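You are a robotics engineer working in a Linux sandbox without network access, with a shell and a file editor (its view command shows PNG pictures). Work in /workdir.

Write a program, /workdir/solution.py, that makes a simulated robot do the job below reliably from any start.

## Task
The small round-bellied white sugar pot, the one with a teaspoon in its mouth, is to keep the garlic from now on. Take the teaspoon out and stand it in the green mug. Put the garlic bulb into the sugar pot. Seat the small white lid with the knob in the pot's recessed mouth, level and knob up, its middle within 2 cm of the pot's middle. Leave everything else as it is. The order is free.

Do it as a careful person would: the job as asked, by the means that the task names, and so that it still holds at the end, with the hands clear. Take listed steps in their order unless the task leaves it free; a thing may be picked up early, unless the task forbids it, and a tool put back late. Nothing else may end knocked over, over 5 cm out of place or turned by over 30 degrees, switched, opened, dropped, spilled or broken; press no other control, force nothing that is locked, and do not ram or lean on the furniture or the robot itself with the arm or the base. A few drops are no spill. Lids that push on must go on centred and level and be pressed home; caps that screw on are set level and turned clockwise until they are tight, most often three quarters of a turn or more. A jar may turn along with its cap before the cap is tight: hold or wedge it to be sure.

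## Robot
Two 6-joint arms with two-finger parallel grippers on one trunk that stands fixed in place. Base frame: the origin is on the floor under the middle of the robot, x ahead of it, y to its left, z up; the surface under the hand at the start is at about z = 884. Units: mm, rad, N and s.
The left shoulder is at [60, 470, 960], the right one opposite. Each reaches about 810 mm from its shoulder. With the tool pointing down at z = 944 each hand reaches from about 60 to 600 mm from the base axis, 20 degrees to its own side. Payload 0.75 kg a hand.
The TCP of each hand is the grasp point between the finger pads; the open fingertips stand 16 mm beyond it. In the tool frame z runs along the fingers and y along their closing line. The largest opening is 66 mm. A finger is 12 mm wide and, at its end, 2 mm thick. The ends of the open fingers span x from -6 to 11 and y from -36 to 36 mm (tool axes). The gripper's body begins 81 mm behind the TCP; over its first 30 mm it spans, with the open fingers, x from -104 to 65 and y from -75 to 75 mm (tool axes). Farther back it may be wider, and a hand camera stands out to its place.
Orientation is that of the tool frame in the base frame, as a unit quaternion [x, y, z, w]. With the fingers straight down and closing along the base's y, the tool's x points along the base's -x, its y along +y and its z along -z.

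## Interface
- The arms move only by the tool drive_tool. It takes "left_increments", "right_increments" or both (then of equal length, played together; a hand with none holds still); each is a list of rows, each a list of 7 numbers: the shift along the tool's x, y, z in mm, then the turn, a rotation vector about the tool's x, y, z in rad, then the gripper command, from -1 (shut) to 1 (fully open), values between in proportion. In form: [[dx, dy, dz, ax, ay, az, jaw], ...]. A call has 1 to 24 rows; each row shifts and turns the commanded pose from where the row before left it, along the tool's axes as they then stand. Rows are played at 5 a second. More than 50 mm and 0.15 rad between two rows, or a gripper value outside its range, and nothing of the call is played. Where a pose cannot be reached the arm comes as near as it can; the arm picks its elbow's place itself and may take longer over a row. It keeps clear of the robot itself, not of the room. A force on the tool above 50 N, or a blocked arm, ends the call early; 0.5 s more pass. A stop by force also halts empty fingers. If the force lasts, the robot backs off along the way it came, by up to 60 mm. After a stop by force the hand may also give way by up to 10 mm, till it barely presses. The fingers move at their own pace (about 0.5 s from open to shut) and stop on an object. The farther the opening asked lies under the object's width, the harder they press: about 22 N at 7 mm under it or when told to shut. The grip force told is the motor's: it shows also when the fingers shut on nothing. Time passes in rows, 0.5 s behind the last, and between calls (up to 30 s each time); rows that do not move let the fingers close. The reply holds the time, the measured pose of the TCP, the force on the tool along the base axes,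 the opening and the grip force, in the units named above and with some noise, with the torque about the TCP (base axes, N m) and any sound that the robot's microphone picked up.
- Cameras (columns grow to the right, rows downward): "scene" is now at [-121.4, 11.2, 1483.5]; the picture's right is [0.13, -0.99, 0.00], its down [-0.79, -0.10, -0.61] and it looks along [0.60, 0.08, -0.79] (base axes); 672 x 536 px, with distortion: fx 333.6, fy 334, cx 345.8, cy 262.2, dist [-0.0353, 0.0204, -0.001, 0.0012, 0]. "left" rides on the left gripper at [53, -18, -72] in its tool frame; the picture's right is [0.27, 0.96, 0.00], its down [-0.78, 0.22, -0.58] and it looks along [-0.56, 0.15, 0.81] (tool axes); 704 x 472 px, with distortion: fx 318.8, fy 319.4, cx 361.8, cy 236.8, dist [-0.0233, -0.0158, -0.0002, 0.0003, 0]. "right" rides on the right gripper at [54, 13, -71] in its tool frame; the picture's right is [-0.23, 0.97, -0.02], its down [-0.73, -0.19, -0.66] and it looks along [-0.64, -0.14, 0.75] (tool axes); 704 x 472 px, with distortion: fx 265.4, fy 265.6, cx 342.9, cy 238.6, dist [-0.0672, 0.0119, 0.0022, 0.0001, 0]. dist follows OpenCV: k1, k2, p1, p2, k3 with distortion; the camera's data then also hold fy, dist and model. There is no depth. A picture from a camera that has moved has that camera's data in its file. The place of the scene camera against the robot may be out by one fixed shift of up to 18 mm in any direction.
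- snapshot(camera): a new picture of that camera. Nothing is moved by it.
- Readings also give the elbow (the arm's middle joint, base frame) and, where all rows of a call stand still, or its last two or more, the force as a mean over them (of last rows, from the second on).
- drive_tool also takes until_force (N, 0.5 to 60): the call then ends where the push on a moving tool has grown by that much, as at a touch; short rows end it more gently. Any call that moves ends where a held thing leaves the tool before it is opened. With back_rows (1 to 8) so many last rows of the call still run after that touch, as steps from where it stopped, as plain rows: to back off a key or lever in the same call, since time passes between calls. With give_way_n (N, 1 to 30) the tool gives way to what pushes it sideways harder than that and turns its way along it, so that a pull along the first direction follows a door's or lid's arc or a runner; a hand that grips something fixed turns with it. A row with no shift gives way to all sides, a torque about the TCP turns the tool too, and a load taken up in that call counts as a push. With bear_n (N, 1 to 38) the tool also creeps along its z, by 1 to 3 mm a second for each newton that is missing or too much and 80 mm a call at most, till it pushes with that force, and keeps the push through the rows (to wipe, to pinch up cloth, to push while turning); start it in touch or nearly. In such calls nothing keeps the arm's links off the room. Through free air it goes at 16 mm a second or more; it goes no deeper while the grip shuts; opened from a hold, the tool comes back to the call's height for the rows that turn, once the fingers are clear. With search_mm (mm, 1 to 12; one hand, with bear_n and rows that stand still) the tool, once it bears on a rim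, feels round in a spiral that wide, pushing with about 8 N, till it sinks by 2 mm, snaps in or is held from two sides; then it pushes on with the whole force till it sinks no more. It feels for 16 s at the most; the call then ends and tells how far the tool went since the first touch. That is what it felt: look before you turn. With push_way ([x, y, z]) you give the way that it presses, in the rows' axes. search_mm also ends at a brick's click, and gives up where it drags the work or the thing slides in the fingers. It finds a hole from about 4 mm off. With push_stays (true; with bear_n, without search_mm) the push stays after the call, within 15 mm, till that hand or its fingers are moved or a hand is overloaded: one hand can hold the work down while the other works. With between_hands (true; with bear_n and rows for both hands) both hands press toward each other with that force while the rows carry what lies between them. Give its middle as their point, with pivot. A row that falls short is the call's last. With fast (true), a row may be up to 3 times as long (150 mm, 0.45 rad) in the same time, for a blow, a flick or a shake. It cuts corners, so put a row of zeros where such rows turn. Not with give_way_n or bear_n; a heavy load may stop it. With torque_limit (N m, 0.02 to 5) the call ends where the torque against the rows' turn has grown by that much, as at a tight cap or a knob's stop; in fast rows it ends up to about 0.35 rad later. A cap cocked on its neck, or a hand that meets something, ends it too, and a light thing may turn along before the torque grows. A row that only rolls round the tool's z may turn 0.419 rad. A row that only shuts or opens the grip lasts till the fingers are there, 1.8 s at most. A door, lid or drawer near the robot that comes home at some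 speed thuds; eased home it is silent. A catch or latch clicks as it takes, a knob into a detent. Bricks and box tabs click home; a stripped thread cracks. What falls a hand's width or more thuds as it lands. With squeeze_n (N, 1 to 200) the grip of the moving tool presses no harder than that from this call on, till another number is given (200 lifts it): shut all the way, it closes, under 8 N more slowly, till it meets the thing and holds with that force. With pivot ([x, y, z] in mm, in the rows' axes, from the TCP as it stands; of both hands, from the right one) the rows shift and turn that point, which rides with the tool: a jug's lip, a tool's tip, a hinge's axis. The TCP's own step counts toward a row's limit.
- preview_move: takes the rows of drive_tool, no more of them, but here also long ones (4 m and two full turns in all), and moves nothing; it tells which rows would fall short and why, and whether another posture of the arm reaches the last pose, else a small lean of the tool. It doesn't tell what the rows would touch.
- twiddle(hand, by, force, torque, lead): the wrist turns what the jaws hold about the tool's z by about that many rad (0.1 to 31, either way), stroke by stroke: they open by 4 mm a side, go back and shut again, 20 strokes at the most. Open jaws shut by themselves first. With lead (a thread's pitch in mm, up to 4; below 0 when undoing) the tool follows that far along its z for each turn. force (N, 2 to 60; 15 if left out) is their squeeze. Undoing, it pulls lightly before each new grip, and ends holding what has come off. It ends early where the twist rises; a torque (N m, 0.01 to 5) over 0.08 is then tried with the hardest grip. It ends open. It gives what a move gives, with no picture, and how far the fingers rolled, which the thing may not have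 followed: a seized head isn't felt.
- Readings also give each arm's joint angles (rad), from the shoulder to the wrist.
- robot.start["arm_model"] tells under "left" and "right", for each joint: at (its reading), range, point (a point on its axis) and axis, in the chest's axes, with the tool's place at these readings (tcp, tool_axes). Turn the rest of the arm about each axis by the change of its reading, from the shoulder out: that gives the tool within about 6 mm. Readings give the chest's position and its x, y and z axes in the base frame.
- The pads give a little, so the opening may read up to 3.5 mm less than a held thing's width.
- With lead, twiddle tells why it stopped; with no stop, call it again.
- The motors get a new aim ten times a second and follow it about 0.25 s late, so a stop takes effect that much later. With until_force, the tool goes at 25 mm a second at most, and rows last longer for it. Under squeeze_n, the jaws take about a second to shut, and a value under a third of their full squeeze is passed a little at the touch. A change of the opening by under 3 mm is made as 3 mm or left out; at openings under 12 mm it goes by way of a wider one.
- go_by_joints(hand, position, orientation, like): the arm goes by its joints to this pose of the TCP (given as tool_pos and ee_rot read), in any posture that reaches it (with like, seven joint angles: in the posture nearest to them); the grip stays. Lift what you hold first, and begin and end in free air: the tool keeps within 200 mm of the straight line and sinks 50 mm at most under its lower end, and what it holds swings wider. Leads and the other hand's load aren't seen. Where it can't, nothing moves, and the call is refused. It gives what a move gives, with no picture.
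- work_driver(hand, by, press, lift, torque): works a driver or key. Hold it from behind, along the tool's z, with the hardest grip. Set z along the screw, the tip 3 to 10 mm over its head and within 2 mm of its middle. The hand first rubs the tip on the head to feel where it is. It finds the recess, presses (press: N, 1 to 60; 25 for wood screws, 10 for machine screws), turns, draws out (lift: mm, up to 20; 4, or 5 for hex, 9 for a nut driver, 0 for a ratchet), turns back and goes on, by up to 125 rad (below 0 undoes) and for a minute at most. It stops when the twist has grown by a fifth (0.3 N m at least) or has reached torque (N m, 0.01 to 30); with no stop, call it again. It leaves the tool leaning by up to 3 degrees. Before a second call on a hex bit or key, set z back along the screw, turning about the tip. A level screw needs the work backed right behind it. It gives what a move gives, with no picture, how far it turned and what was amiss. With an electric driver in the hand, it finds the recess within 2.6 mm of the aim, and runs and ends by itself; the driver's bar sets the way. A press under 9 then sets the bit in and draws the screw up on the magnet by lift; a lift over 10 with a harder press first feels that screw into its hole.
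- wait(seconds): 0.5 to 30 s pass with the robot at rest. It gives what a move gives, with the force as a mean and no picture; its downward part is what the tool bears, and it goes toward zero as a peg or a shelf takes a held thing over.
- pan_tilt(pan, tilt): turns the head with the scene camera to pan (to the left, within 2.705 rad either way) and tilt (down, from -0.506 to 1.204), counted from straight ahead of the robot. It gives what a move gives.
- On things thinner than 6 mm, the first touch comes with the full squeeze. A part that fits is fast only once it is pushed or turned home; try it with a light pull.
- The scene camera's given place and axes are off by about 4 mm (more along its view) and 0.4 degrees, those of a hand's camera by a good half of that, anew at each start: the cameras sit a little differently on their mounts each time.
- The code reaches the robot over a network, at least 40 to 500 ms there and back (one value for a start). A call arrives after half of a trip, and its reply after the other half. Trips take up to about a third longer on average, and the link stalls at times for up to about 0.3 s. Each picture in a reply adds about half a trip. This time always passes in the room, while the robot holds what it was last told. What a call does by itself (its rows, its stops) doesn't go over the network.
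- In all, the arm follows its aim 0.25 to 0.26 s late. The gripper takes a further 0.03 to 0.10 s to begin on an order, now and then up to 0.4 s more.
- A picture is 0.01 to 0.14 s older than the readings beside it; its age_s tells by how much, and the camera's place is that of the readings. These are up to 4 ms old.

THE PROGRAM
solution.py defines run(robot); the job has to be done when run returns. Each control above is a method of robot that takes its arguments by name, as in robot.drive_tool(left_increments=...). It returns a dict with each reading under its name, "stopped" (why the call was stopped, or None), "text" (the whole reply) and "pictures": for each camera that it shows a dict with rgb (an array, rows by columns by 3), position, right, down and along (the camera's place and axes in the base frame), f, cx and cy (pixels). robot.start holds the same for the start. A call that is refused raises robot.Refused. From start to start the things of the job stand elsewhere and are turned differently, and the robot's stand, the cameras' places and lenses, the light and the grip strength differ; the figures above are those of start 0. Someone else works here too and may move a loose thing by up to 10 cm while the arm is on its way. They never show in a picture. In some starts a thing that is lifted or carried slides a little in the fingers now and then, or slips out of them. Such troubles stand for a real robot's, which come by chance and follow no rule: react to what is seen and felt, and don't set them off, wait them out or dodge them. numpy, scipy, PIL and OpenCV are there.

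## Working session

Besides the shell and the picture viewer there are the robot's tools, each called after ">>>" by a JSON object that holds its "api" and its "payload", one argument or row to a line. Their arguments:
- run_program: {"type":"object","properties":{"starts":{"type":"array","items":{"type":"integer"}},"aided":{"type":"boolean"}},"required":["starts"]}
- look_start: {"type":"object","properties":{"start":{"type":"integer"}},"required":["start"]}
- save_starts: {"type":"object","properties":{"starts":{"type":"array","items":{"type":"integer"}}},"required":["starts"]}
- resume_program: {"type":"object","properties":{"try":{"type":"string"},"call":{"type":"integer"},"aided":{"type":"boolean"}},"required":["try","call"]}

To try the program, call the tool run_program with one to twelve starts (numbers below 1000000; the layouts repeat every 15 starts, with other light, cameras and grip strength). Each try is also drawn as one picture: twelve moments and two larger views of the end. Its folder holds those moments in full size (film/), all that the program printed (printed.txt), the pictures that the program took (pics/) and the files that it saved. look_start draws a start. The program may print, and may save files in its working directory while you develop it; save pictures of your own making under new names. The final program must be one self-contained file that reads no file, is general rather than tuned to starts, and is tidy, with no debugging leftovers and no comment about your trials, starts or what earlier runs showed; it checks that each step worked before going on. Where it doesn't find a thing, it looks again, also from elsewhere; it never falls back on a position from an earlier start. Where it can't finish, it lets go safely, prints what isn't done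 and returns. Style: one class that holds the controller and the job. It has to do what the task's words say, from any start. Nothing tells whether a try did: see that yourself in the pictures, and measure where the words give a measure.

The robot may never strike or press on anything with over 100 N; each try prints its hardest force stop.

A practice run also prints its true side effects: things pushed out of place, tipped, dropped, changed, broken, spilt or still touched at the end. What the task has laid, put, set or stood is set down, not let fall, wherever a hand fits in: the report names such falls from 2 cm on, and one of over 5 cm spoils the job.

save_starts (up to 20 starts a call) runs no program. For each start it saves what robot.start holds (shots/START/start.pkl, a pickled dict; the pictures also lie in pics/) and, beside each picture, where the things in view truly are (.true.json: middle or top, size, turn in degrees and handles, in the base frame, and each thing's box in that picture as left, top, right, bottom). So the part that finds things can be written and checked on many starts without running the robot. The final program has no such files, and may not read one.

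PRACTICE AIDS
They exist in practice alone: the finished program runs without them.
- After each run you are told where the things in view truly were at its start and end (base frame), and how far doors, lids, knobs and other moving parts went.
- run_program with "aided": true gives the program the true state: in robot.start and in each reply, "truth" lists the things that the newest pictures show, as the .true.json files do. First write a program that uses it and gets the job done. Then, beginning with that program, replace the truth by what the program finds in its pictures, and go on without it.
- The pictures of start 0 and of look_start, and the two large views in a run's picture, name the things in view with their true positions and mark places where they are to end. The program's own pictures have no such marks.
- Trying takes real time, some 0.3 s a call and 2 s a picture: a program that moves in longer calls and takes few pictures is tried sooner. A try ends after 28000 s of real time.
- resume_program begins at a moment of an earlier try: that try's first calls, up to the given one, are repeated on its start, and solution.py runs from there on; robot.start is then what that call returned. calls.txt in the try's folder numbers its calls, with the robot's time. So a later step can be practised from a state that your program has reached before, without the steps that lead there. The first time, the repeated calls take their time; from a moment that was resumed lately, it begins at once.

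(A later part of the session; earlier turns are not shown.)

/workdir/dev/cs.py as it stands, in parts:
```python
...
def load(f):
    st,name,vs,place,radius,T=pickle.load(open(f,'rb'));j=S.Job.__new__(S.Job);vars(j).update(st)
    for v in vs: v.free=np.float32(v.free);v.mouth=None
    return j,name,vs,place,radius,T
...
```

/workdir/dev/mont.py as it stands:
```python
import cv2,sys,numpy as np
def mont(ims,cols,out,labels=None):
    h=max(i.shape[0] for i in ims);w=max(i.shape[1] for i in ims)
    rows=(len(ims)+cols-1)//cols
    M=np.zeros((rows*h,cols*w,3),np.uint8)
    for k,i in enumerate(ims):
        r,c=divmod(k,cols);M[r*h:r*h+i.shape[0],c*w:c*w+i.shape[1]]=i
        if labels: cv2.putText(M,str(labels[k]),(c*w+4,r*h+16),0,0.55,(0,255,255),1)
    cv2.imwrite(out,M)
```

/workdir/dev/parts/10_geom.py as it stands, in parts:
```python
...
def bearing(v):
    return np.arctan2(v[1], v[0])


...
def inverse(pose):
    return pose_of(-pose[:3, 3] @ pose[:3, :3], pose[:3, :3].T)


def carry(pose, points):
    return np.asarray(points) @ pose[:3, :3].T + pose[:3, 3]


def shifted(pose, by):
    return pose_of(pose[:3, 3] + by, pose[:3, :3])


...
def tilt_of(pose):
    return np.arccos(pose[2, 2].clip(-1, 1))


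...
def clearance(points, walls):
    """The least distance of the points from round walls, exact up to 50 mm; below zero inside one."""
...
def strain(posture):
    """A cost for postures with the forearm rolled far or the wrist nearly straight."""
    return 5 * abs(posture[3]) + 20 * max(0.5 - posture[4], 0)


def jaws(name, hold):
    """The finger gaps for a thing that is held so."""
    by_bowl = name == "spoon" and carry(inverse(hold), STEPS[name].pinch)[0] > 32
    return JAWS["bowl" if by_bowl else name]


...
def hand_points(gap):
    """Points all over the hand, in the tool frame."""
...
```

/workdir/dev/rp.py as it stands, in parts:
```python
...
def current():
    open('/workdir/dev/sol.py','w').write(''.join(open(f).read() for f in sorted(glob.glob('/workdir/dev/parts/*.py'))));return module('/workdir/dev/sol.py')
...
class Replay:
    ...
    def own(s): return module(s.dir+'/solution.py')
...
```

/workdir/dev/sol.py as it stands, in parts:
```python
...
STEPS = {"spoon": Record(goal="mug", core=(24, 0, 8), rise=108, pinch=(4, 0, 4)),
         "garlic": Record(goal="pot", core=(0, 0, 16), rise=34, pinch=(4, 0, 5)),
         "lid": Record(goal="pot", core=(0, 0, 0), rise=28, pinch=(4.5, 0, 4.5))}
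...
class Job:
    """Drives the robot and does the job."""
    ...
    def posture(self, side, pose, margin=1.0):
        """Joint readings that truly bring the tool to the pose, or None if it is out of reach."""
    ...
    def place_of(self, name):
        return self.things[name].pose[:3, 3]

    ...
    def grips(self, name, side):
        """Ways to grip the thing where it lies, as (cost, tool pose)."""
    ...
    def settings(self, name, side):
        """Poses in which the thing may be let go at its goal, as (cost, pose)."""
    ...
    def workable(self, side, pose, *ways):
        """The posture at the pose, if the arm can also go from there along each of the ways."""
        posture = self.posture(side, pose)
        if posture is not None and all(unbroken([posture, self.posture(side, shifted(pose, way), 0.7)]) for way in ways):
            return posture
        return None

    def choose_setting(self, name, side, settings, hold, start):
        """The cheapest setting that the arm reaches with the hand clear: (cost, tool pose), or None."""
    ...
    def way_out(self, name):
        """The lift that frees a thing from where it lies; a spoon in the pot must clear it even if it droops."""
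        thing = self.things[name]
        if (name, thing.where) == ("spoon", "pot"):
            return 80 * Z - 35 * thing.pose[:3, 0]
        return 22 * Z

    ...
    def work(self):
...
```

```bash
cd /workdir/dev; cat > d72.py <<'EOF'
from rp import *
import io,contextlib,copy
R=Replay('022_start72',stop=150);M=R.own();D=M.DEG
states=[]
cs=M.Job.choose_setting; dl=M.Job.deliver; cg=M.Job.choose_grip
def snap(self,tag):
    st={k:copy.deepcopy(v) for k,v in vars(self).items() if k not in('robot','things','first_scene','views','links','readings')}
    st['readings']={k:v for k,v in self.readings.items() if k!='pictures'}
    st['things']={k:M.Record(**{**copy.deepcopy({a:b for a,b in vars(t).items() if a!='views'}),'views':[]}) for k,t in self.things.items()}
    states.append((tag,len(R.log),st))
def choose_grip(self,name):
    snap(self,'grip');return cg(self,name)
def deliver(self,name,side):
    snap(self,'deliver')
    try: return dl(self,name,side)
    except RuntimeError as e: snap(self,'fail');raise
M.Job.choose_grip=choose_grip;M.Job.deliver=deliver
try:
    with contextlib.redirect_stdout(io.StringIO()): M.Job(R).work()
except End: pass
pickle.dump(states,open('s72.pkl','wb'));print([(a,b) for a,b,c in states])
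EOF
time python d72.py
cat > e72.py <<'EOF'
from rp import *
S=current();D=S.DEG
states=pickle.load(open('s72.pkl','rb'))
def job(k):
    j=S.Job.__new__(S.Job);vars(j).update(pickle.loads(pickle.dumps(states[k][2])));return j
if __name__=='__main__':
  for k in (1,2,len(states)-2):
    j=job(k);t=j.things['spoon'];side=t.where;print(states[k][:2],side)
    if side not in S.SIDES: continue
    walls=j.walls(side,'spoon');f=S.hand_points(28)
    for c,p in j.settings('spoon',side):
        tool=p@S.inverse(t.hold)
        a=j.posture(side,tool,0);b=j.posture(side,S.shifted(tool,108*S.Z),0)
        if a is not None: print(c,round(S.bearing(p[:3,1])/D),'lean',round(180-S.tilt_of(tool)/D),(a/D).round(),None if b is None else (b/D).round(),j.workable(side,tool,108*S.Z) is not None,round(S.clearance(S.carry(tool,f),walls),1))
  print(j.arms['left'].limits/D)
EOF
python e72.py
```

```text
[('grip', 52), ('deliver', 63), ('fail', 68), ('grip', 89), ('grip', 116), ('deliver', 130), ('fail', 130), ('grip', 149)]
('deliver', 63) left
0 162 lean 75 [  10.   48.   49.   73.   93. -101.] None False -5.9
10 162 lean 65 [ 12.  46.  45.  64.  92. -96.] None False -1.8
20 162 lean 55 [ 15.  46.  40.  54.  93. -91.] None False -1.7
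13 162 lean 48 [ 17.  47.  35.  47.  94. -87.] None False -0.7
6 162 lean 41 [ 19.  48.  30.  40.  96. -83.] None False -0.5
0 162 lean 35 [ 22.  50.  24.  34.  99. -80.] None False 0.9
0 174 lean 75 [  10.   37.   69.   75.   80. -107.] [ 10.  34.  53.  74.  85. -89.] True -4.0
10 174 lean 65 [ 12.  36.  65.  65.  78. -99.] [ 12.  36.  43.  63.  87. -80.] True -1.8
20 174 lean 55 [ 15.  35.  59.  54.  78. -91.] [ 15.  42.  27.  53.  93. -69.] False -1.7
13 174 lean 48 [ 17.  36.  54.  46.  79. -85.] None False -0.7
6 174 lean 41 [ 20.  38.  48.  39.  82. -79.] None False -0.5
0 174 lean 35 [ 22.  40.  43.  32.  85. -75.] None False 0.9
0 -174 lean 75 [  11.   29.   84.   81.   67. -111.] [ 11.  24.  71.  74.  70. -92.] True -1.9
10 -174 lean 65 [ 13.  27.  79.  68.  64. -99.] [ 13.  25.  62.  62.  72. -81.] True -1.8
20 -174 lean 55 [ 16.  28.  72.  55.  64. -87.] [ 16.  28.  50.  49.  77. -70.] True -1.7
13 -174 lean 48 [ 18.  29.  66.  45.  66. -79.] [ 18.  33.  39.  42.  83. -63.] True -0.7
6 -174 lean 41 [ 21.  31.  60.  37.  70. -72.] None False -0.5
0 -174 lean 35 [ 23.  34.  54.  30.  74. -67.] None False 0.9
0 -162 lean 75 [  13.   22.   96.   88.   53. -115.] [ 13.  15.  83.  76.  55. -93.] True -1.9
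10 -162 lean 65 [ 15.  21.  89.  72.  50. -99.] [ 15.  17.  74.  60.  57. -77.] True -1.8
20 -162 lean 55 [ 18.  22.  82.  55.  51. -82.] [ 18.  20.  63.  45.  64. -64.] True -1.7
13 -162 lean 48 [ 20.  23.  75.  43.  54. -71.] [ 20.  24.  53.  36.  70. -56.] True -0.7
6 -162 lean 41 [ 22.  26.  68.  33.  59. -62.] [ 22.  30.  40.  29.  79. -49.] True -0.5
0 -162 lean 35 [ 24.  29.  61.  26.  65. -56.] None False 0.9
0 -150 lean 75 [  17.   16.  104.  100.   40. -121.] [ 17.   9.  93.  79.  40. -92.] True -1.9
10 -150 lean 65 [ 19.  15.  98.  77.  35. -97.] [ 19.  11.  83.  56.  43. -70.] True -1.8
20 -150 lean 55 [ 21.  17.  89.  52.  37. -73.] [ 21.  15.  71.  38.  51. -53.] True -1.7
13 -150 lean 48 [ 23.  19.  82.  38.  43. -59.] [ 23.  19.  62.  29.  60. -45.] True -0.7
6 -150 lean 41 [ 25.  22.  74.  27.  50. -49.] [ 25.  25.  50.  22.  70. -38.] True -0.5
0 -150 lean 35 [ 26.  26.  66.  20.  57. -43.] [ 26.  32.  36.  17.  81. -34.] True 0.9
0 -138 lean 75 [  22.   12.  110.  119.   26. -133.] [ 23.   4.  99.  80.  23. -89.] True -1.9
10 -138 lean 65 [ 24.  12. 103.  82.  20. -96.] [ 24.   7.  89.  45.  29. -55.] True -1.8
20 -138 lean 55 [ 25.  14.  94.  43.  25. -57.] [ 25.  11.  77.  26.  41. -37.] True -1.7
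13 -138 lean 48 [ 26.  16.  86.  27.  33. -41.] [ 26.  16.  67.  19.  52. -29.] True -0.7
6 -138 lean 41 [ 27.  20.  78.  18.  43. -32.] [ 27.  21.  55.  13.  63. -25.] True -0.5
0 -138 lean 35 [ 28.  24.  70.  12.  52. -27.] [ 28.  28.  42.  10.  75. -22.] True 0.9
0 -126 lean 75 [  29.   10.  113.  158.   17. -164.] None False -1.9
20 -126 lean 55 [ 30.  12.  96.  15.  16. -21.] [ 30.   9.  79.   7.  35. -12.] True -1.7
13 -126 lean 48 [ 30.  15.  88.   7.  27. -14.] [ 30.  14.  69.   4.  47. -10.] True -0.7
6 -126 lean 41 [ 31.  19.  80.   4.  39. -11.] [31. 20. 57.  3. 60. -9.] True -0.5
0 -126 lean 35 [31. 23. 71.  2. 49. -9.] [31. 27. 44.  2. 72. -8.] True 0.9
0 -114 lean 75 [  36.   10.  113. -147.   19.  148.] [ 36.   2. 101. -79.  10.  79.] False -2.6
20 -114 lean 55 [ 35.  12.  96. -28.  18.  29.] [ 35.  10.  79. -15.  36.  15.] True -1.7
13 -114 lean 48 [ 34.  15.  88. -16.  28.  18.] [ 34.  14.  69. -11.  48.  11.] True -0.7
6 -114 lean 41 [ 34.  19.  79. -11.  40.  12.] [34. 20. 57. -8. 61.  8.] True -0.5
0 -114 lean 35 [33. 23. 71. -8. 50.  9.] [33. 27. 44. -7. 73.  7.] True 0.9
0 -102 lean 75 [  42.   13.  109. -115.   30.  124.] [ 42.   5.  97. -82.  27.  86.] True -2.6
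10 -102 lean 65 [ 41.  13. 102. -83.  24.  91.] [ 41.   8.  87. -52.  32.  56.] True -1.8
20 -102 lean 55 [ 39.  14.  93. -49.  28.  58.] [ 39.  12.  75. -33.  44.  37.] True -1.7
13 -102 lean 48 [ 38.  17.  85. -33.  36.  42.] [ 38.  16.  66. -24.  54.  29.] True -0.7
6 -102 lean 41 [ 37.  21.  77. -23.  45.  32.] [ 37.  22.  54. -19.  65.  24.] True -0.5
0 -102 lean 35 [ 36.  25.  69. -18.  53.  27.] [ 36.  29.  40. -15.  77.  20.] True 0.9
0 -90 lean 75 [ 47.  17. 103. -99.  44. 114.] [ 47.  10.  91. -80.  44.  88.] True -1.9
10 -90 lean 65 [ 45.  17.  96. -78.  39.  93.] [ 45.  12.  81. -60.  47.  68.] True -1.8
20 -90 lean 55 [ 43.  18.  87. -56.  41.  71.] [ 43.  16.  69. -43.  55.  52.] True -1.7
13 -90 lean 48 [ 41.  20.  80. -42.  46.  58.] [ 41.  20.  60. -34.  63.  43.] True -0.7
6 -90 lean 41 [ 39.  24.  73. -32.  53.  48.] [ 40.  26.  47. -27.  72.  36.] True -0.5
0 -90 lean 35 [ 38.  27.  65. -25.  60.  42.] [ 38.  34.  32. -22.  84.  31.] True 0.9
0 -78 lean 75 [ 51.  23.  93. -88.  57. 109.] [ 51.  17.  81. -78.  60.  88.] True -1.9
10 -78 lean 65 [ 49.  22.  87. -73.  54.  94.] [ 49.  19.  71. -63.  61.  74.] True -1.8
20 -78 lean 55 [ 46.  23.  79. -57.  55.  79.] [ 46.  22.  60. -49.  67.  61.] True -1.7
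13 -78 lean 48 [ 44.  25.  73. -46.  58.  69.] [ 44.  26.  50. -40.  74.  53.] True -0.7
6 -78 lean 41 [ 42.  28.  66. -37.  62.  60.] [ 42.  33.  36. -33.  83.  46.] True -0.5
0 -78 lean 35 [ 40.  31.  59. -30.  68.  54.] None False 0.9
0 -66 lean 75 [ 53.  31.  81. -81.  70. 105.] [ 53.  26.  67. -76.  74.  87.] True -1.9
10 -66 lean 65 [ 50.  29.  75. -69.  68.  95.] [ 50.  27.  58. -64.  76.  76.] True -1.8
20 -66 lean 55 [ 48.  30.  69. -57.  68.  84.] [ 48.  31.  46. -53.  81.  66.] True -1.7
13 -66 lean 48 [ 45.  31.  63. -48.  70.  76.] [ 45.  36.  33. -45.  88.  58.] True -0.7
6 -66 lean 41 [ 43.  33.  57. -40.  73.  69.] None False -0.5
0 -66 lean 35 [ 41.  36.  51. -33.  77.  64.] None False 0.9
0 -54 lean 75 [ 53.  40.  65. -77.  83. 101.] [ 53.  37.  48. -76.  88.  82.] True -1.9
10 -54 lean 65 [ 51.  38.  60. -67.  82.  94.] [ 51.  40.  36. -66.  91.  73.] True -1.8
20 -54 lean 55 [ 48.  38.  55. -56.  82.  86.] None False -1.7
13 -54 lean 48 [ 46.  39.  50. -49.  83.  81.] None False -0.7
6 -54 lean 41 [ 44.  40.  44. -41.  86.  76.] None False -0.5
0 -54 lean 35 [ 42.  42.  38. -35.  89.  72.] None False 0.9
0 -42 lean 75 [ 53.  52.  42. -75.  97.  94.] None False -1.9
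10 -42 lean 65 [ 51.  50.  38. -66.  97.  89.] None False -1.8
20 -42 lean 55 [ 48.  50.  32. -57.  98.  84.] None False -1.7
13 -42 lean 48 [ 46.  51.  27. -50.  99.  81.] None False -0.7
('fail', 68) left
0 150 lean 76 [ 11.  58.  31.  75. 102. -92.] None False -5.4
10 150 lean 66 [ 12.  56.  28.  66. 101. -90.] None False -2.2
20 150 lean 56 [ 15.  54.  25.  56. 101. -88.] None False -1.9
13 150 lean 49 [ 17.  53.  23.  50. 101. -87.] None False -1.7
0 162 lean 76 [  10.   43.   59.   75.   87. -102.] [ 10.  42.  40.  75.  92. -83.] True -6.1
10 162 lean 66 [ 12.  41.  56.  65.  85. -97.] [ 12.  45.  28.  66.  95. -75.] False -2.2
20 162 lean 56 [ 15.  40.  52.  55.  84. -92.] None False -1.9
13 162 lean 49 [ 17.  39.  49.  48.  84. -89.] None False -1.7
6 162 lean 42 [ 19.  40.  46.  40.  85. -85.] None False -2.2
0 162 lean 36 [ 21.  40.  43.  34.  86. -82.] None False -1.3
0 174 lean 76 [  10.   34.   76.   79.   74. -107.] [ 10.  29.  63.  75.  78. -89.] True -2.2
10 174 lean 66 [ 12.  32.  72.  68.  71. -99.] [ 12.  30.  54.  64.  79. -81.] True -2.2
20 174 lean 56 [ 15.  31.  67.  56.  70. -91.] [ 15.  33.  44.  52.  83. -72.] True -1.9
13 174 lean 49 [ 17.  31.  63.  47.  71. -85.] [ 18.  36.  34.  45.  88. -67.] True -1.7
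6 174 lean 42 [ 20.  32.  59.  39.  73. -79.] None False -2.2
0 174 lean 36 [ 22.  34.  54.  32.  75. -74.] None False -1.3
0 -174 lean 76 [  12.   26.   90.   85.   61. -111.] [ 12.  20.  78.  77.  63. -92.] True -2.2
10 -174 lean 66 [ 14.  24.  85.  72.  57. -99.] [ 14.  21.  69.  63.  64. -80.] True -2.2
20 -174 lean 56 [ 17.  24.  79.  57.  57. -87.] [ 17.  23.  59.  49.  69. -69.] True -1.9
13 -174 lean 49 [ 19.  25.  74.  46.  58. -78.] [ 19.  26.  51.  40.  74. -62.] True -1.7
6 -174 lean 42 [ 21.  27.  68.  37.  61. -70.] [ 21.  31.  40.  32.  80. -56.] True -2.2
0 -174 lean 36 [ 24.  29.  62.  29.  65. -64.] [ 24.  37.  27.  26.  89. -51.] False -1.3
0 -162 lean 76 [  15.   19.  100.   95.   48. -117.] [ 15.  12.  89.  79.  48. -92.] True -2.2
10 -162 lean 66 [ 17.  18.  94.  77.  43. -99.] [ 17.  14.  80.  61.  50. -75.] True -2.2
20 -162 lean 56 [ 19.  19.  87.  56.  43. -80.] [ 19.  17.  70.  44.  55. -61.] True -1.9
13 -162 lean 49 [ 21.  20.  81.  43.  46. -68.] [ 22.  20.  61.  34.  62. -52.] True -1.7
6 -162 lean 42 [ 24.  23.  74.  32.  51. -58.] [ 24.  25.  51.  26.  70. -46.] True -2.2
0 -162 lean 36 [ 25.  26.  68.  24.  57. -51.] [ 26.  30.  39.  20.  79. -42.] True -1.3
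0 -150 lean 76 [  19.   14.  108.  110.   35. -125.] [ 19.   7.  96.  83.  32. -92.] True -2.2
10 -150 lean 66 [ 21.  14. 101.  83.  28. -99.] [ 21.   8.  87.  55.  35. -66.] True -2.2
20 -150 lean 56 [ 23.  15.  93.  52.  29. -69.] [ 23.  12.  76.  35.  44. -47.] True -1.9
13 -150 lean 49 [ 25.  17.  86.  35.  35. -53.] [ 25.  16.  67.  25.  52. -39.] True -1.7
6 -150 lean 42 [ 26.  20.  79.  23.  43. -42.] [ 26.  21.  57.  18.  62. -33.] True -2.2
0 -150 lean 36 [ 28.  23.  72.  16.  50. -36.] [ 28.  27.  46.  13.  72. -29.] True -1.3
0 -138 lean 76 [  25.   11.  113.  136.   23. -144.] [ 25.   3. 101.  86.  14. -91.] False -5.3
10 -138 lean 66 [  26.   11.  106.   93.   12. -102.] [ 26.   5.  91.  38.  21. -44.] False -2.2
20 -138 lean 56 [ 28.  12.  97.  35.  17. -45.] [ 28.   9.  80.  18.  35. -26.] True -1.9
13 -138 lean 49 [ 29.  15.  89.  18.  27. -29.] [ 29.  13.  71.  11.  46. -20.] True -1.7
6 -138 lean 42 [ 30.  18.  81.  10.  37. -21.] [ 30.  19.  60.   7.  58. -17.] True -2.2
0 -138 lean 36 [ 30.  22.  74.   5.  47. -17.] [ 30.  25.  48.   4.  69. -15.] True -1.3
20 -126 lean 56 [ 33.  12.  97. -11.  13.   9.] [33.  9. 81. -6. 33.  3.] True -1.9
13 -126 lean 49 [33. 15. 90. -8. 25.  5.] [33. 13. 71. -5. 45.  2.] True -1.7
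6 -126 lean 42 [33. 18. 82. -7. 36.  3.] [33. 19. 60. -5. 57.  1.] True -2.2
0 -126 lean 36 [33. 22. 74. -6. 46.  2.] [33. 25. 48. -5. 69. -0.] True -1.3
0 -114 lean 76 [  39.   12.  112. -133.   25.  140.] [ 39.   3. 101. -88.  18.  92.] False -2.2
10 -114 lean 66 [ 38.  11. 105. -92.  16.  98.] [ 38.   6.  91. -46.  24.  49.] False -2.2
20 -114 lean 56 [ 37.  13.  96. -46.  21.  51.] [ 37.  10.  79. -27.  38.  30.] True -1.9
13 -114 lean 49 [ 37.  16.  88. -30.  30.  35.] [ 37.  14.  69. -21.  49.  22.] True -1.7
6 -114 lean 42 [ 36.  19.  80. -21.  40.  25.] [ 36.  20.  58. -16.  61.  17.] True -2.2
0 -114 lean 36 [ 36.  23.  72. -17.  50.  20.] [ 36.  27.  45. -14.  72.  14.] True -1.3
0 -102 lean 76 [  45.   15.  107. -109.   37.  124.] [ 45.   7.  96. -84.  35.  92.] True -2.2
10 -102 lean 66 [ 43.  14. 100. -84.  32.  97.] [ 43.   9.  86. -59.  38.  67.] True -2.2
20 -102 lean 56 [ 42.  16.  91. -57.  34.  69.] [ 42.  13.  74. -41.  48.  48.] True -1.9
13 -102 lean 49 [ 40.  19.  84. -42.  40.  54.] [ 40.  18.  65. -32.  57.  39.] True -1.7
6 -102 lean 42 [ 39.  22.  76. -31.  48.  43.] [ 39.  24.  53. -26.  67.  32.] True -2.2
0 -102 lean 36 [ 38.  26.  68. -25.  56.  36.] [ 38.  30.  39. -21.  78.  27.] True -1.3
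0 -90 lean 76 [ 49.  20.  99. -95.  50. 116.] [ 49.  13.  88. -81.  51.  93.] True -2.2
10 -90 lean 66 [ 47.  19.  93. -78.  46.  97.] [ 47.  15.  78. -64.  53.  75.] True -2.2
20 -90 lean 56 [ 45.  21.  85. -59.  48.  78.] [ 45.  19.  67. -48.  60.  59.] True -1.9
13 -90 lean 49 [ 43.  23.  78. -47.  52.  66.] [ 43.  23.  57. -40.  67.  50.] True -1.7
6 -90 lean 42 [ 41.  26.  70. -37.  58.  56.] [ 41.  29.  44. -32.  77.  42.] True -2.2
0 -90 lean 36 [ 40.  29.  62. -30.  64.  49.] [ 40.  38.  26. -28.  89.  36.] False -1.3
0 -78 lean 76 [ 52.  27.  89. -86.  63. 111.] [ 52.  21.  76. -79.  66.  92.] True -2.3
10 -78 lean 66 [ 50.  26.  83. -73.  61.  97.] [ 50.  22.  67. -65.  68.  78.] True -2.4
20 -78 lean 56 [ 47.  27.  75. -59.  61.  83.] [ 47.  26.  55. -52.  73.  66.] True -4.9
13 -78 lean 49 [ 45.  28.  69. -49.  64.  74.] [ 45.  31.  44. -45.  80.  57.] True -6.5
6 -78 lean 42 [ 43.  31.  61. -40.  69.  66.] [ 43.  39.  27. -38.  90.  49.] False -4.9
0 -78 lean 36 [ 41.  34.  54. -34.  74.  59.] None False -1.3
0 -66 lean 76 [ 53.  35.  75. -80.  76. 107.] [ 53.  30.  61. -77.  80.  89.] True -15.0
10 -66 lean 66 [ 51.  33.  70. -69.  74.  97.] [ 51.  32.  51. -66.  82.  78.] True -15.0
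20 -66 lean 56 [ 48.  34.  63. -58.  75.  86.] [ 48.  37.  36. -56.  88.  67.] True -15.0
13 -66 lean 49 [ 46.  35.  57. -50.  77.  79.] None False -15.0
6 -66 lean 42 [ 44.  38.  50. -42.  81.  73.] None False -7.9
0 -66 lean 36 [ 42.  41.  43. -36.  85.  67.] None False -2.6
0 -54 lean 76 [ 53.  44.  57. -76.  90. 102.] [ 53.  44.  37. -78.  94.  82.] True -15.0
10 -54 lean 66 [ 51.  43.  52. -67.  89.  95.] None False -15.0
20 -54 lean 56 [ 49.  44.  46. -57.  89.  87.] None False -14.8
13 -54 lean 49 [ 47.  45.  40. -50.  91.  82.] None False -14.9
6 -54 lean 42 [ 44.  48.  32. -44.  95.  76.] None False -13.5
0 -42 lean 76 [ 52.  61.  25. -78. 104.  90.] None False -15.0
('fail', 130) right
[[-175.  175.]
 [-104.   70.]
 [   2.  178.]
 [-175.  175.]
 [-105.  126.]
 [-175.  175.]]
real	1m25.127s
user	1m26.621s
sys	0m0.792s
```

```bash
cd /workdir/dev; grep -n -A12 "^def places_among" parts/*.py | cut -d- -f3-; cat why.py; for r in runs; do grep -H -m1 "grip " ../runs/*start{12,27,42,57}/out.txt; done | cut -c1-140
```

```text
parts/10_geom.py:89:def places_among(places):
    """Places between these, and in a row along their front."""
    between = [a + share * (b - a) for a, b in combinations(places, 2) for share in np.linspace(0, 1, 7)[1:-1]]
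    (x, right, z), (_, left, _) = places.min(axis=0), places.max(axis=0)
    return np.array([*places, *between, *((x + 25, y, z) for y in np.arange(right, left + 130, 35))])


def clearance(points, walls):
    """The least distance of the points from round walls, exact up to 50 mm; below zero inside one."""
    nearest = walls[:, :2].clip(points[:, :2].min(axis=0), points[:, :2].max(axis=0))
    x, y, inner, outer, top = walls[np.linalg.norm(walls[:, :2] - nearest, axis=1) < walls[:, 3] + 50].T[..., None]
    out = np.sqrt((points[:, 0] - x) ** 2 + (points[:, 1] - y) ** 2)
    beside, above = np.maximum(out - outer, inner - out), points[:, 2] - top
from mc import *
for seed in map(int,sys.argv[2:]):
    j,n,a=case(sys.argv[1],seed);t=j.things[n];step=S.STEPS[n]
    print(seed,'at',t.pose[:2,3].round(),'yaw',round(a/D),'up',t.pose[2,2].round(),'pot',j.place_of('pot')[:2].round(),'mug',j.place_of('mug')[:2].round())
    for side in S.SIDES:
        walls=j.walls(side,n);fingers=np.r_[S.hand_points(S.JAWS[n].opening),S.hand_points(S.JAWS[n].width)[:48]]
        G=list(j.grips(n,side));c=[len(G),0,0,0,0];sp=list(j.spare_settings(n,side))
        for cost,pose in G:
            if j.posture(side,pose) is None: continue
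            c[1]+=1
            q=j.workable(side,pose,-65*pose[:3,2],j.way_out(n))
            if q is None: continue
            c[2]+=1
            hand=S.carry(pose,fingers)
            if S.clearance(np.r_[hand,hand-30*pose[:3,2],hand-65*pose[:3,2]],walls[1:])<=3: continue
            c[3]+=1
            if S.clearance(hand[fingers[:,2]<-30],walls[:1])<=3: continue
            c[4]+=1
        print('   ',side,'grips,reach,work,things,table',c,'spare',len(sp))
../runs/016_start12/out.txt:  grip left lean 35 [ 37.62  25.78  72.67  22.34  52.42 137.83]
../runs/021_start42/out.txt:  grip left lean 36 at -55.0 [ 37.47  26.28  72.29  23.68  51.71 136.53]grep: ../runs/*start27/out.txt: No such file or directory
grep: ../runs/*start57/out.txt: No such file or directory
```

```bash
cd /workdir/dev; cat > f72.py <<'EOF'
from e72 import *
from collections import Counter
def why(j,side,n='spoon'):
    t=j.things[n];walls=j.walls(side,n);st=list(j.settings(n,side));C={}
    for cost,pose in j.grips(n,side):
        hold=S.inverse(pose)@t.pose;al=int(round(S.carry(S.inverse(hold),S.STEPS[n].pinch)[0]/t.scale));c=C.setdefault(al,[0]*6+[999]);c[0]+=1
        if j.posture(side,pose) is None: continue
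        c[1]+=1
        q=j.workable(side,pose,-65*pose[:3,2],j.way_out(n))
        if q is None: continue
        c[2]+=1
        fingers=np.r_[S.hand_points(S.jaws(n,hold).opening),S.hand_points(S.jaws(n,hold).width)[:48]];hand=S.carry(pose,fingers)
        if S.clearance(np.r_[hand,hand-30*pose[:3,2],hand-65*pose[:3,2]],walls[1:])<=3: continue
        c[3]+=1
        if S.clearance(hand[fingers[:,2]<-30],walls[:1])<=3: continue
        c[4]+=1
        r=j.choose_setting(n,side,st,hold,q)
        if r: c[5]+=1;c[6]=min(c[6],round(cost+S.strain(q)+r[0]))
    for al in sorted(C): print('  ',side,al,C[al])
if __name__=='__main__':
  for k in (0,7):
    j=job(k);t=j.things['spoon'];print(t.pose[:3,3]-j.worktop*S.Z,S.bearing(t.pose[:3,0])/D,S.tilt_of(t.pose)/D,t.scale,j.place_of('pot'),j.things['pot'].scale);why(j,'left')
  print(j.spare_places[:,:2].round().tolist(), j.arms['left'].links,j.arms['left'].hand)
EOF
python f72.py
```

```text
[502.93  11.61  64.31] -68.25451764047568 3.2018880522989193 1.0263989462547505 [503.66  12.17 933.71] 1.0263989462547505
   left -58 [167, 93, 86, 43, 43, 43, 37]
   left -54 [167, 92, 85, 15, 15, 15, 25]
   left -46 [167, 89, 83, 0, 0, 0, 999]
   left -36 [167, 83, 80, 0, 0, 0, 999]
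   left -26 [167, 79, 77, 0, 0, 0, 999]
   left -16 [167, 77, 74, 10, 10, 6, 22]
   left 0 [167, 70, 66, 29, 29, 0, 999]
   left 16 [167, 64, 61, 33, 33, 0, 999]
   left 46 [142, 44, 42, 2, 2, 0, 999]
[454.18 -99.33  -0.78] -39.477776663943274 1.8257790995284973 1.0263991726362198 [503.66  12.17 933.71] 1.0263989462547505
   left -58 [24, 12, 12, 0, 0, 0, 999]
   left -54 [24, 12, 12, 0, 0, 0, 999]
   left -46 [24, 11, 11, 0, 0, 0, 999]
   left -36 [48, 20, 20, 0, 0, 0, 999]
   left -26 [72, 30, 30, 0, 0, 0, 999]
   left -16 [96, 37, 35, 0, 0, 0, 999]
   left 0 [120, 40, 38, 0, 0, 0, 999]
   left 16 [144, 41, 41, 0, 0, 0, 999]
   left 46 [72, 17, 17, 0, 0, 0, 999]
[[504.0, 12.0], [550.0, 176.0], [430.0, 239.0], [577.0, -240.0], [511.0, 39.0], [519.0, 67.0], [527.0, 94.0], [535.0, 121.0], [542.0, 148.0], [491.0, 50.0], [479.0, 88.0], [467.0, 126.0], [454.0, 164.0], [442.0, 201.0], [516.0, -30.0], [528.0, -72.0], [540.0, -114.0], [553.0, -156.0], [565.0, -198.0], [530.0, 186.0], [510.0, 197.0], [490.0, 207.0], [470.0, 218.0], [450.0, 229.0], [555.0, 106.0], [559.0, 37.0], [564.0, -32.0], [568.0, -102.0], [573.0, -171.0], [454.0, 159.0], [479.0, 79.0], [503.0, -0.0], [528.0, -80.0], [553.0, -160.0], [455.0, -240.0], [455.0, -205.0], [455.0, -170.0], [455.0, -135.0], [455.0, -100.0], [455.0, -65.0], [455.0, -30.0], [455.0, 5.0], [455.0, 40.0], [455.0, 75.0], [455.0, 110.0], [455.0, 145.0], [455.0, 180.0], [455.0, 215.0], [455.0, 250.0], [455.0, 285.0], [455.0, 320.0], [455.0, 355.0]] [305.85 300.01] 199.8076324868497
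```

```bash
cd /workdir/dev; grep -n "walls(" parts/*.py | cut -c1-170
```

```text
parts/40_plan.py:26:    def walls(self, side, ignore=None):
parts/40_plan.py:61:        points, walls = self.bulk(side), self.walls(side)
parts/40_plan.py:81:        start, points, walls = self.tool(side), self.bulk(side), self.walls(side)
parts/40_plan.py:109:        points, walls = self.bulk(side), self.walls(side)
parts/60_job.py:51:        walls, taker = self.walls(side, name)[1:], self.nearest_first(self.place_of(STEPS[name].goal))[0]
parts/60_job.py:64:        hold, points, walls = self.things[name].hold, self.bulk(side), self.walls(side)[1:]
parts/60_job.py:81:        gaps, walls, best = jaws(name, hold), self.walls(side, name), None
parts/60_job.py:108:        thing, walls = self.things[name], self.walls(side, name)
```

```bash
cd /workdir/dev; cat parts/50_see.py
```

```text
    # ------------------------------------------------------------ finding things

    def screened(self, view, names):
        """The view with these things blotted out."""
        outside, eye = np.ones_like(view.free), view.eye[:3, 3]
        for name in names:
            thing = self.things[name]
            if thing.where == "worktop" and carry(inverse(view.eye), self.place_of(name))[2] > 60:
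                blot(outside, project(view, outline(SHAPES[name], thing.pose, thing.scale, eye)[0]))
        return altered(view, free=view.free * cv2.erode(outside, None))

    def looking_into(self, view, vessel):
        """The view, for a thing that stands inside the vessel."""
        inner, _, top = self.things[vessel].scale * np.array(WALLS[vessel][0])
        return altered(view, mouth=(self.place_of(vessel) + top * Z, inner - 2))

    def search(self, name, view, place, radius):
        """Where near the place the view best shows a thing standing on the worktop: (agreement, pose)."""
        pose, shifts = pose_of((*place[:2], self.worktop)), patch(radius, 4)
        shifts = shifts[(np.abs(place[:2] + shifts[:, :2] - WORK_MIDDLE[:2]) < WORK_SPAN).all(axis=1)]
        others = [other for other in WALLS if other != name and self.things[other].where == "worktop"]
        view = self.screened(view, others)
        for other in others:
            gaps = np.linalg.norm(pose[:3, 3] + shifts - self.place_of(other), axis=1)
            shifts = shifts[gaps > WALLS[name][0][1] + WALLS[other][0][1] - 22]
        likeness = np.ones(len(shifts))
        if len(shifts) and (view.camera == "scene" or name == "garlic"):
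            likeness = colour_likeness(view, name, pose, shifts)
        shifts, likeness = shifts[likeness > 0], likeness[likeness > 0]
        if not len(shifts):
            return 0.0, pose
        scores = likeness * agreement(view, SHAPES[name], pose, 1.0, shifts, 3.2)
        return scores.max(), shifted(pose, shifts[scores.argmax()])

    def measure(self, name, view, radius=125):
        """Refines a thing's place by a hand's view, following it if it was moved. False if not seen."""
        thing, shape = self.things[name], SHAPES[name]
        seen = self.looking_into(view, thing.where) if name == "spoon" and thing.where in WALLS else view
        score, pose = best_fit([seen], shape, [thing.pose], patch(6, 2), thing.scale, doubt(4))
        if name in WALLS and thing.where == "worktop" and (score < 0.55 or not thing.views):
            found = self.search(name, view, self.place_of(name), radius)[1]
            if tilt_of(thing.pose) < 15 * DEG:
                score, pose = max((score, pose), best_fit([view], shape, [found], patch(3, 2), thing.scale, doubt(4)),
                                  key=first_of)
        print("  measure", name, view.camera, pose[:3, 3], pose[:2, 3] - thing.pose[:2, 3], round(score, 2))  # DEV
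        moved = apart(pose[:3, 3], self.place_of(name))
        if score < 0.48:
            return score > 0.3 and moved < 4
        if moved > (2.5 if len(thing.views) > 2 else 7):
            thing.pose, thing.views = pose, []
        thing.views = thing.views[-4:] + [seen]
        leeway = thing.leeway if len(thing.views) > 1 else doubt(3)
        thing.pose, thing.scale = fit_outline(thing.views, shape, thing.pose, thing.scale, leeway, (3, 2, 1.5))
        if name == "mug":
            self.find_mug_handle()
        return True

    def find_mug_handle(self):
        """Turns the mug's x axis toward its handle: the green that shows beside its body."""
        mug, turns = self.things["mug"], all_round(6)
        loop = np.array([(52, 0, 79), (62, 0, 76), (70, 0, 66), (71, 0, 52), (66, 0, 38), (55, 0, 29)])
        scores = np.zeros(len(turns))
        for view in mug.views:
            pixels = project(view, self.place_of("mug") + [loop @ axes.T for axes in turns])
            green = contrast(view.photo)[..., 2]
            green = sample(green, pixels) - np.median(green)
            shown = sample(self.screened(view, ["mug"]).free, pixels) > 0.99
            scores += np.mean((green - 0.2).clip(-0.2, 0.2) * shown, axis=1)
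        mug.pose = pose_of(self.place_of("mug"), turns[scores.argmax()])

    def lies(self, name, place, radius):
        """Ways in which a thing may lie near a place: (where, poses, shifts, leeway of the fit)."""
        ground = np.r_[place[:2], self.worktop]
        near = [vessel for vessel in VESSELS if name in STEPS and self.things[vessel].where
                and apart(place, self.place_of(vessel)) < radius + 60]
        if name != "spoon":
            yield "worktop", [pose_of(ground)], patch(radius, 3), doubt(3, size=0.01)
        if name == "garlic":
            fallen = [aimed(axes @ about_y(135 * DEG), STEPS[name].core, ground + 24.3 * Z) for axes in all_round(30)]
            yield "worktop", fallen, patch(radius, 3), doubt(3, 0.5, spin=8)
        if name == "spoon":
            flat = [pose_of(ground, axes) @ face for axes in all_round(5) for face in SPOON_FACES]
            yield "worktop", flat, patch(radius, 3), doubt(3, 1, 3, 4)
        for vessel in near:
            foot, (inner, _, top) = self.place_of(vessel), self.things[vessel].scale * np.array(WALLS[vessel][0])
            if name == "spoon":
                tip, chord = np.array([68, 0, 12]), np.array([98.0, 0, 7])
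                leans = [aimed(swung(chord, (inner + out) * X + (9 - top) * Z) @ turn(spin * DEG * unit(chord)),
                               tip, (out, 0, 9)) for out in (-8, 6, 17, 27) for spin in (0, 90, 180, 270)]
                standing = [pose_of(foot, axes) @ lean for axes in all_round(9) for lean in leans]
                yield vessel, standing, patch(9, 3), doubt(4, 2, 8, 15)
                if vessel == "pot":
                    across = [shifted(pose @ pose_of(0 * Z, about_y(pitch * DEG)), foot - ground + (top - 3) * Z)
                              for pose in flat for pitch in (0, 12)]
                    yield "rim", across, patch(30, 3), doubt(3, 3, 4, 4)
            elif (name, vessel) == ("garlic", "pot"):
                yield vessel, [pose_of(foot + 10 * Z)], patch(14, 2), doubt(3, 3)
            elif (name, vessel) == ("lid", "pot"):
                tilts = [np.eye(3)] + [turn(tilt * DEG * axes[0]) for tilt in (9, 18) for axes in all_round(45)]
                yield vessel, [pose_of(foot + (top - 4) * Z, axes) for axes in tilts], patch(36, 3), doubt(3, 4, 8)

    def credence(self, name, where, pose, views, score):
        """An outline's agreement, corrected for what else may look like the thing in that place."""
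        pot = self.things["pot"]
        if (name, where) == ("garlic", "worktop"):
            return score * max(colour_likeness(view, name, pose)[0] for view in views)
        if (name, where) == ("spoon", "worktop"):
            return min(score, np.mean([spoon_likeness(view, pose, self.things[name].scale) for view in views]))
        if (name, where) == ("lid", "pot"):
            open_mouth = best_fit(views, SHAPES["pot"], [pot.pose], patch(6, 2), pot.scale, doubt(3, 1))[0]
            return score * (score > open_mouth + 0.12)
        if name == "spoon":
            return score * (0.85 if where == "rim" else 1.15)
        return score

    def recognise(self, name, views, place, radius):
        """Finds how a thing lies near the place. False if the views don't show it."""
        thing, found = self.things[name], []
        for where, poses, shifts, leeway in self.lies(name, place, radius):
            seen = views
            if where == "worktop":
                seen = [self.screened(view, [other for other in WALLS if other != name]) for view in views]
            elif where in WALLS and name != "lid":
                seen = [self.looking_into(view, where) for view in views]
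            if (name, where) == ("garlic", "pot"):
                seen = [max(seen, key=lambda view: unit(view.eye[:3, 3] - poses[0][:3, 3])[2])]
            score, pose = best_fit(seen, SHAPES[name], poses, shifts, thing.scale, leeway)
            found.append((self.credence(name, where, pose, seen, score), where, pose, seen, leeway))
        score, where, pose, seen, leeway = max(found, key=first_of)
        print("  recognise", name, [(f[1], round(float(f[0]), 2)) for f in found], pose[:3, 3] - self.worktop * Z, "tilt", round(tilt_of(pose) / DEG, 1))  # DEV
        if score < 0.4:
            return False
        thing.where, thing.pose, thing.views, thing.leeway = where, pose, seen, leeway
        return True

    def examine(self, name, place, radius, sides=None):
        """Looks at a place from above and from the side, hand by hand, and tells whether the thing is there."""
        for side in sides or self.nearest_first(place):
            self.park(OTHER[side])
            sign = np.copysign(1, self.arms[side].sense * self.joints(side)[5])
            views = [self.look(side) for roll, swing in ((172, 12), (90, 0), (10, -12))
                     if self.vantage(side, place, sign * roll, sign * swing)]
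            for vessel, view in product(VESSELS, views):
                if self.things[vessel].where and apart(place, self.place_of(vessel)) < 90:
                    self.measure(vessel, view, 20)
            if len(views) > 1 and self.recognise(name, views, place, radius):
                return True
        return False

    def overview(self):
        for side in SIDES:
            self.park(side)
        return self.look("scene")

    def greatest_change(self, view, place, radius):
        """Where near the place the worktop most differs from its first picture, known things aside."""
        change = blur(tone(view.photo) - tone(self.first_scene.photo), 0.9)
        change = np.linalg.norm(change - blur(change, 12), axis=-1)
        change *= cv2.erode(self.screened(view, WALLS).free * self.first_scene.free, np.ones((7, 7)))
        places = patch(radius, 6) + (*place[:2], self.worktop + 8)
        places = places[places[:, 0] < self.free_depth()]
        return places[sample(blur((change - 0.12).clip(0, 0.3), 9), project(view, places)).argmax()]

    def leads(self, name):
        """Places at which to look for a lost thing, the likeliest first, each with a radius."""
        last, tried = np.r_[self.place_of(name)[:2], self.worktop + 40], []
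        if name == "spoon":
            yield last, 70
        for guess in range(3):
            view = self.overview()
            for place in tried:
                blot(view.free, project(view, place + ring(55, 0, 0).points))
            if name == "spoon":
                tried.append(self.greatest_change(view, last, 250))
            else:
                tried.append(self.search(name, view, last, 250 + 200 * guess)[1][:3, 3] + 30 * Z)
            print("  lead", name, tried[-1])  # DEV
            yield tried[-1], 70
            for vessel in VESSELS[:1 + (name == "spoon")]:
                if guess == 0 and name in STEPS and self.things[vessel].where:
                    yield self.place_of(vessel) + 55 * Z, 120
        for y in range(-300, 301, 150):
            yield np.array([self.free_depth() - 170, y, self.worktop + 60]), 130

    def find(self, name):
        self.things[name].where = None
        if not any(self.examine(name, *lead) for lead in self.leads(name)):
            raise LookupError(f"the {name} is nowhere to be seen")

    def spot(self, scene, names):
        """Places the things roughly, one after the other, and tells how well that explains the scene."""
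        total = 0
        for name in names:
            self.things[name].where = None
        for name in names:
            score, self.things[name].pose = self.search(name, scene, WORK_MIDDLE, 560)
            self.things[name].where = "worktop" if score > 0.2 else None
            print("scene", name, self.place_of(name), round(score, 2))  # DEV
            total += score
        return total

    def survey(self):
        """Finds the worktop and the things, and calibrates both arms while looking them over."""
        for side, sign in zip(SIDES, (1, -1)):
            for y in (200, 280):
                self.travel(side, pose_of((310, sign * y, self.cruise), leaning(0, 3 * DEG, 0)))
                self.look(side, learn=True)
        self.calibrate()
        print("worktop", self.worktop, len(self.links))  # DEV
        self.readings.update(self.robot.pan_tilt(pan=0.0, tilt=0.8))
        scene = self.overview()
        # The pot's mouth and the lid look alike, so each gets the first pick once.
        orders = ("mug", "pot", "lid", "garlic"), ("mug", "lid", "pot", "garlic")
        self.spot(scene, max(orders, key=lambda names: self.spot(scene, names[:3])))
        seen = []
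        for side, tour in TOURS.items():
            seen += [(name, self.look(side, learn=True)) for name, roll, swing in tour
                     if self.vantage(side, self.place_of(name) + 0.7 * WALLS[name][0][2] * Z, roll, swing)]
            self.park(side)
            self.calibrate()
        print("worktop", self.worktop, len(self.links))  # DEV
        self.views, self.links, offsets = [], [], []
        for name in TINTS:
            thing = self.things[name]
            thing.pose[2, 3], thing.leeway = self.worktop, doubt(3, size=0.02)
            for view in (view for faced, view in seen if faced == name and thing.where):
                self.measure(name, view)
            thing.where = "worktop" if len(thing.views) > 1 else None
            if thing.where:
                offsets.append(self.place_of(name) - self.search(name, scene, self.place_of(name), 50)[1][:3, 3])
        self.scene_shift = np.median(offsets or [0 * Z], axis=0)
        print("scene shift", np.round(offsets, 1).tolist(), [round(float(t.scale), 3) for t in self.things.values()], "handle", bearing(self.things["mug"].pose[:, 0]) / DEG)  # DEV
        scene.eye = shifted(scene.eye, self.scene_shift)
        for name in TINTS:
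            if not self.things[name].where:
                self.find(name)
        self.first_scene = self.screened(scene, WALLS)
        blot(self.first_scene.free, project(scene, self.place_of("pot") + ring(78, 68, 0).points))
        self.spare_places = places_among(np.array([self.place_of(name) for name in WALLS]))
        pot = self.things["pot"]
        self.things["spoon"].scale = pot.scale
        self.recognise("spoon", pot.views[-3:], self.place_of("pot"), 0)

    def check_scene(self):
        """Looks again at any standing thing that is no longer where it was."""
        view = self.overview()
        for name in TINTS:
            thing = self.things[name]
            if thing.where == "worktop" and tilt_of(thing.pose) < 15 * DEG:
                here = self.search(name, view, self.place_of(name), 12)[0]
                there, pose = self.search(name, view, self.place_of(name), 130)
                print("  check", name, round(here, 2), round(there, 2), pose[:2, 3] - thing.pose[:2, 3])  # DEV
                if there > max(here + 0.12, 0.3):
                    thing.pose, thing.views = pose, []
                    if not self.examine(name, pose[:3, 3] + 35 * Z, 40):
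                        self.find(name)
```

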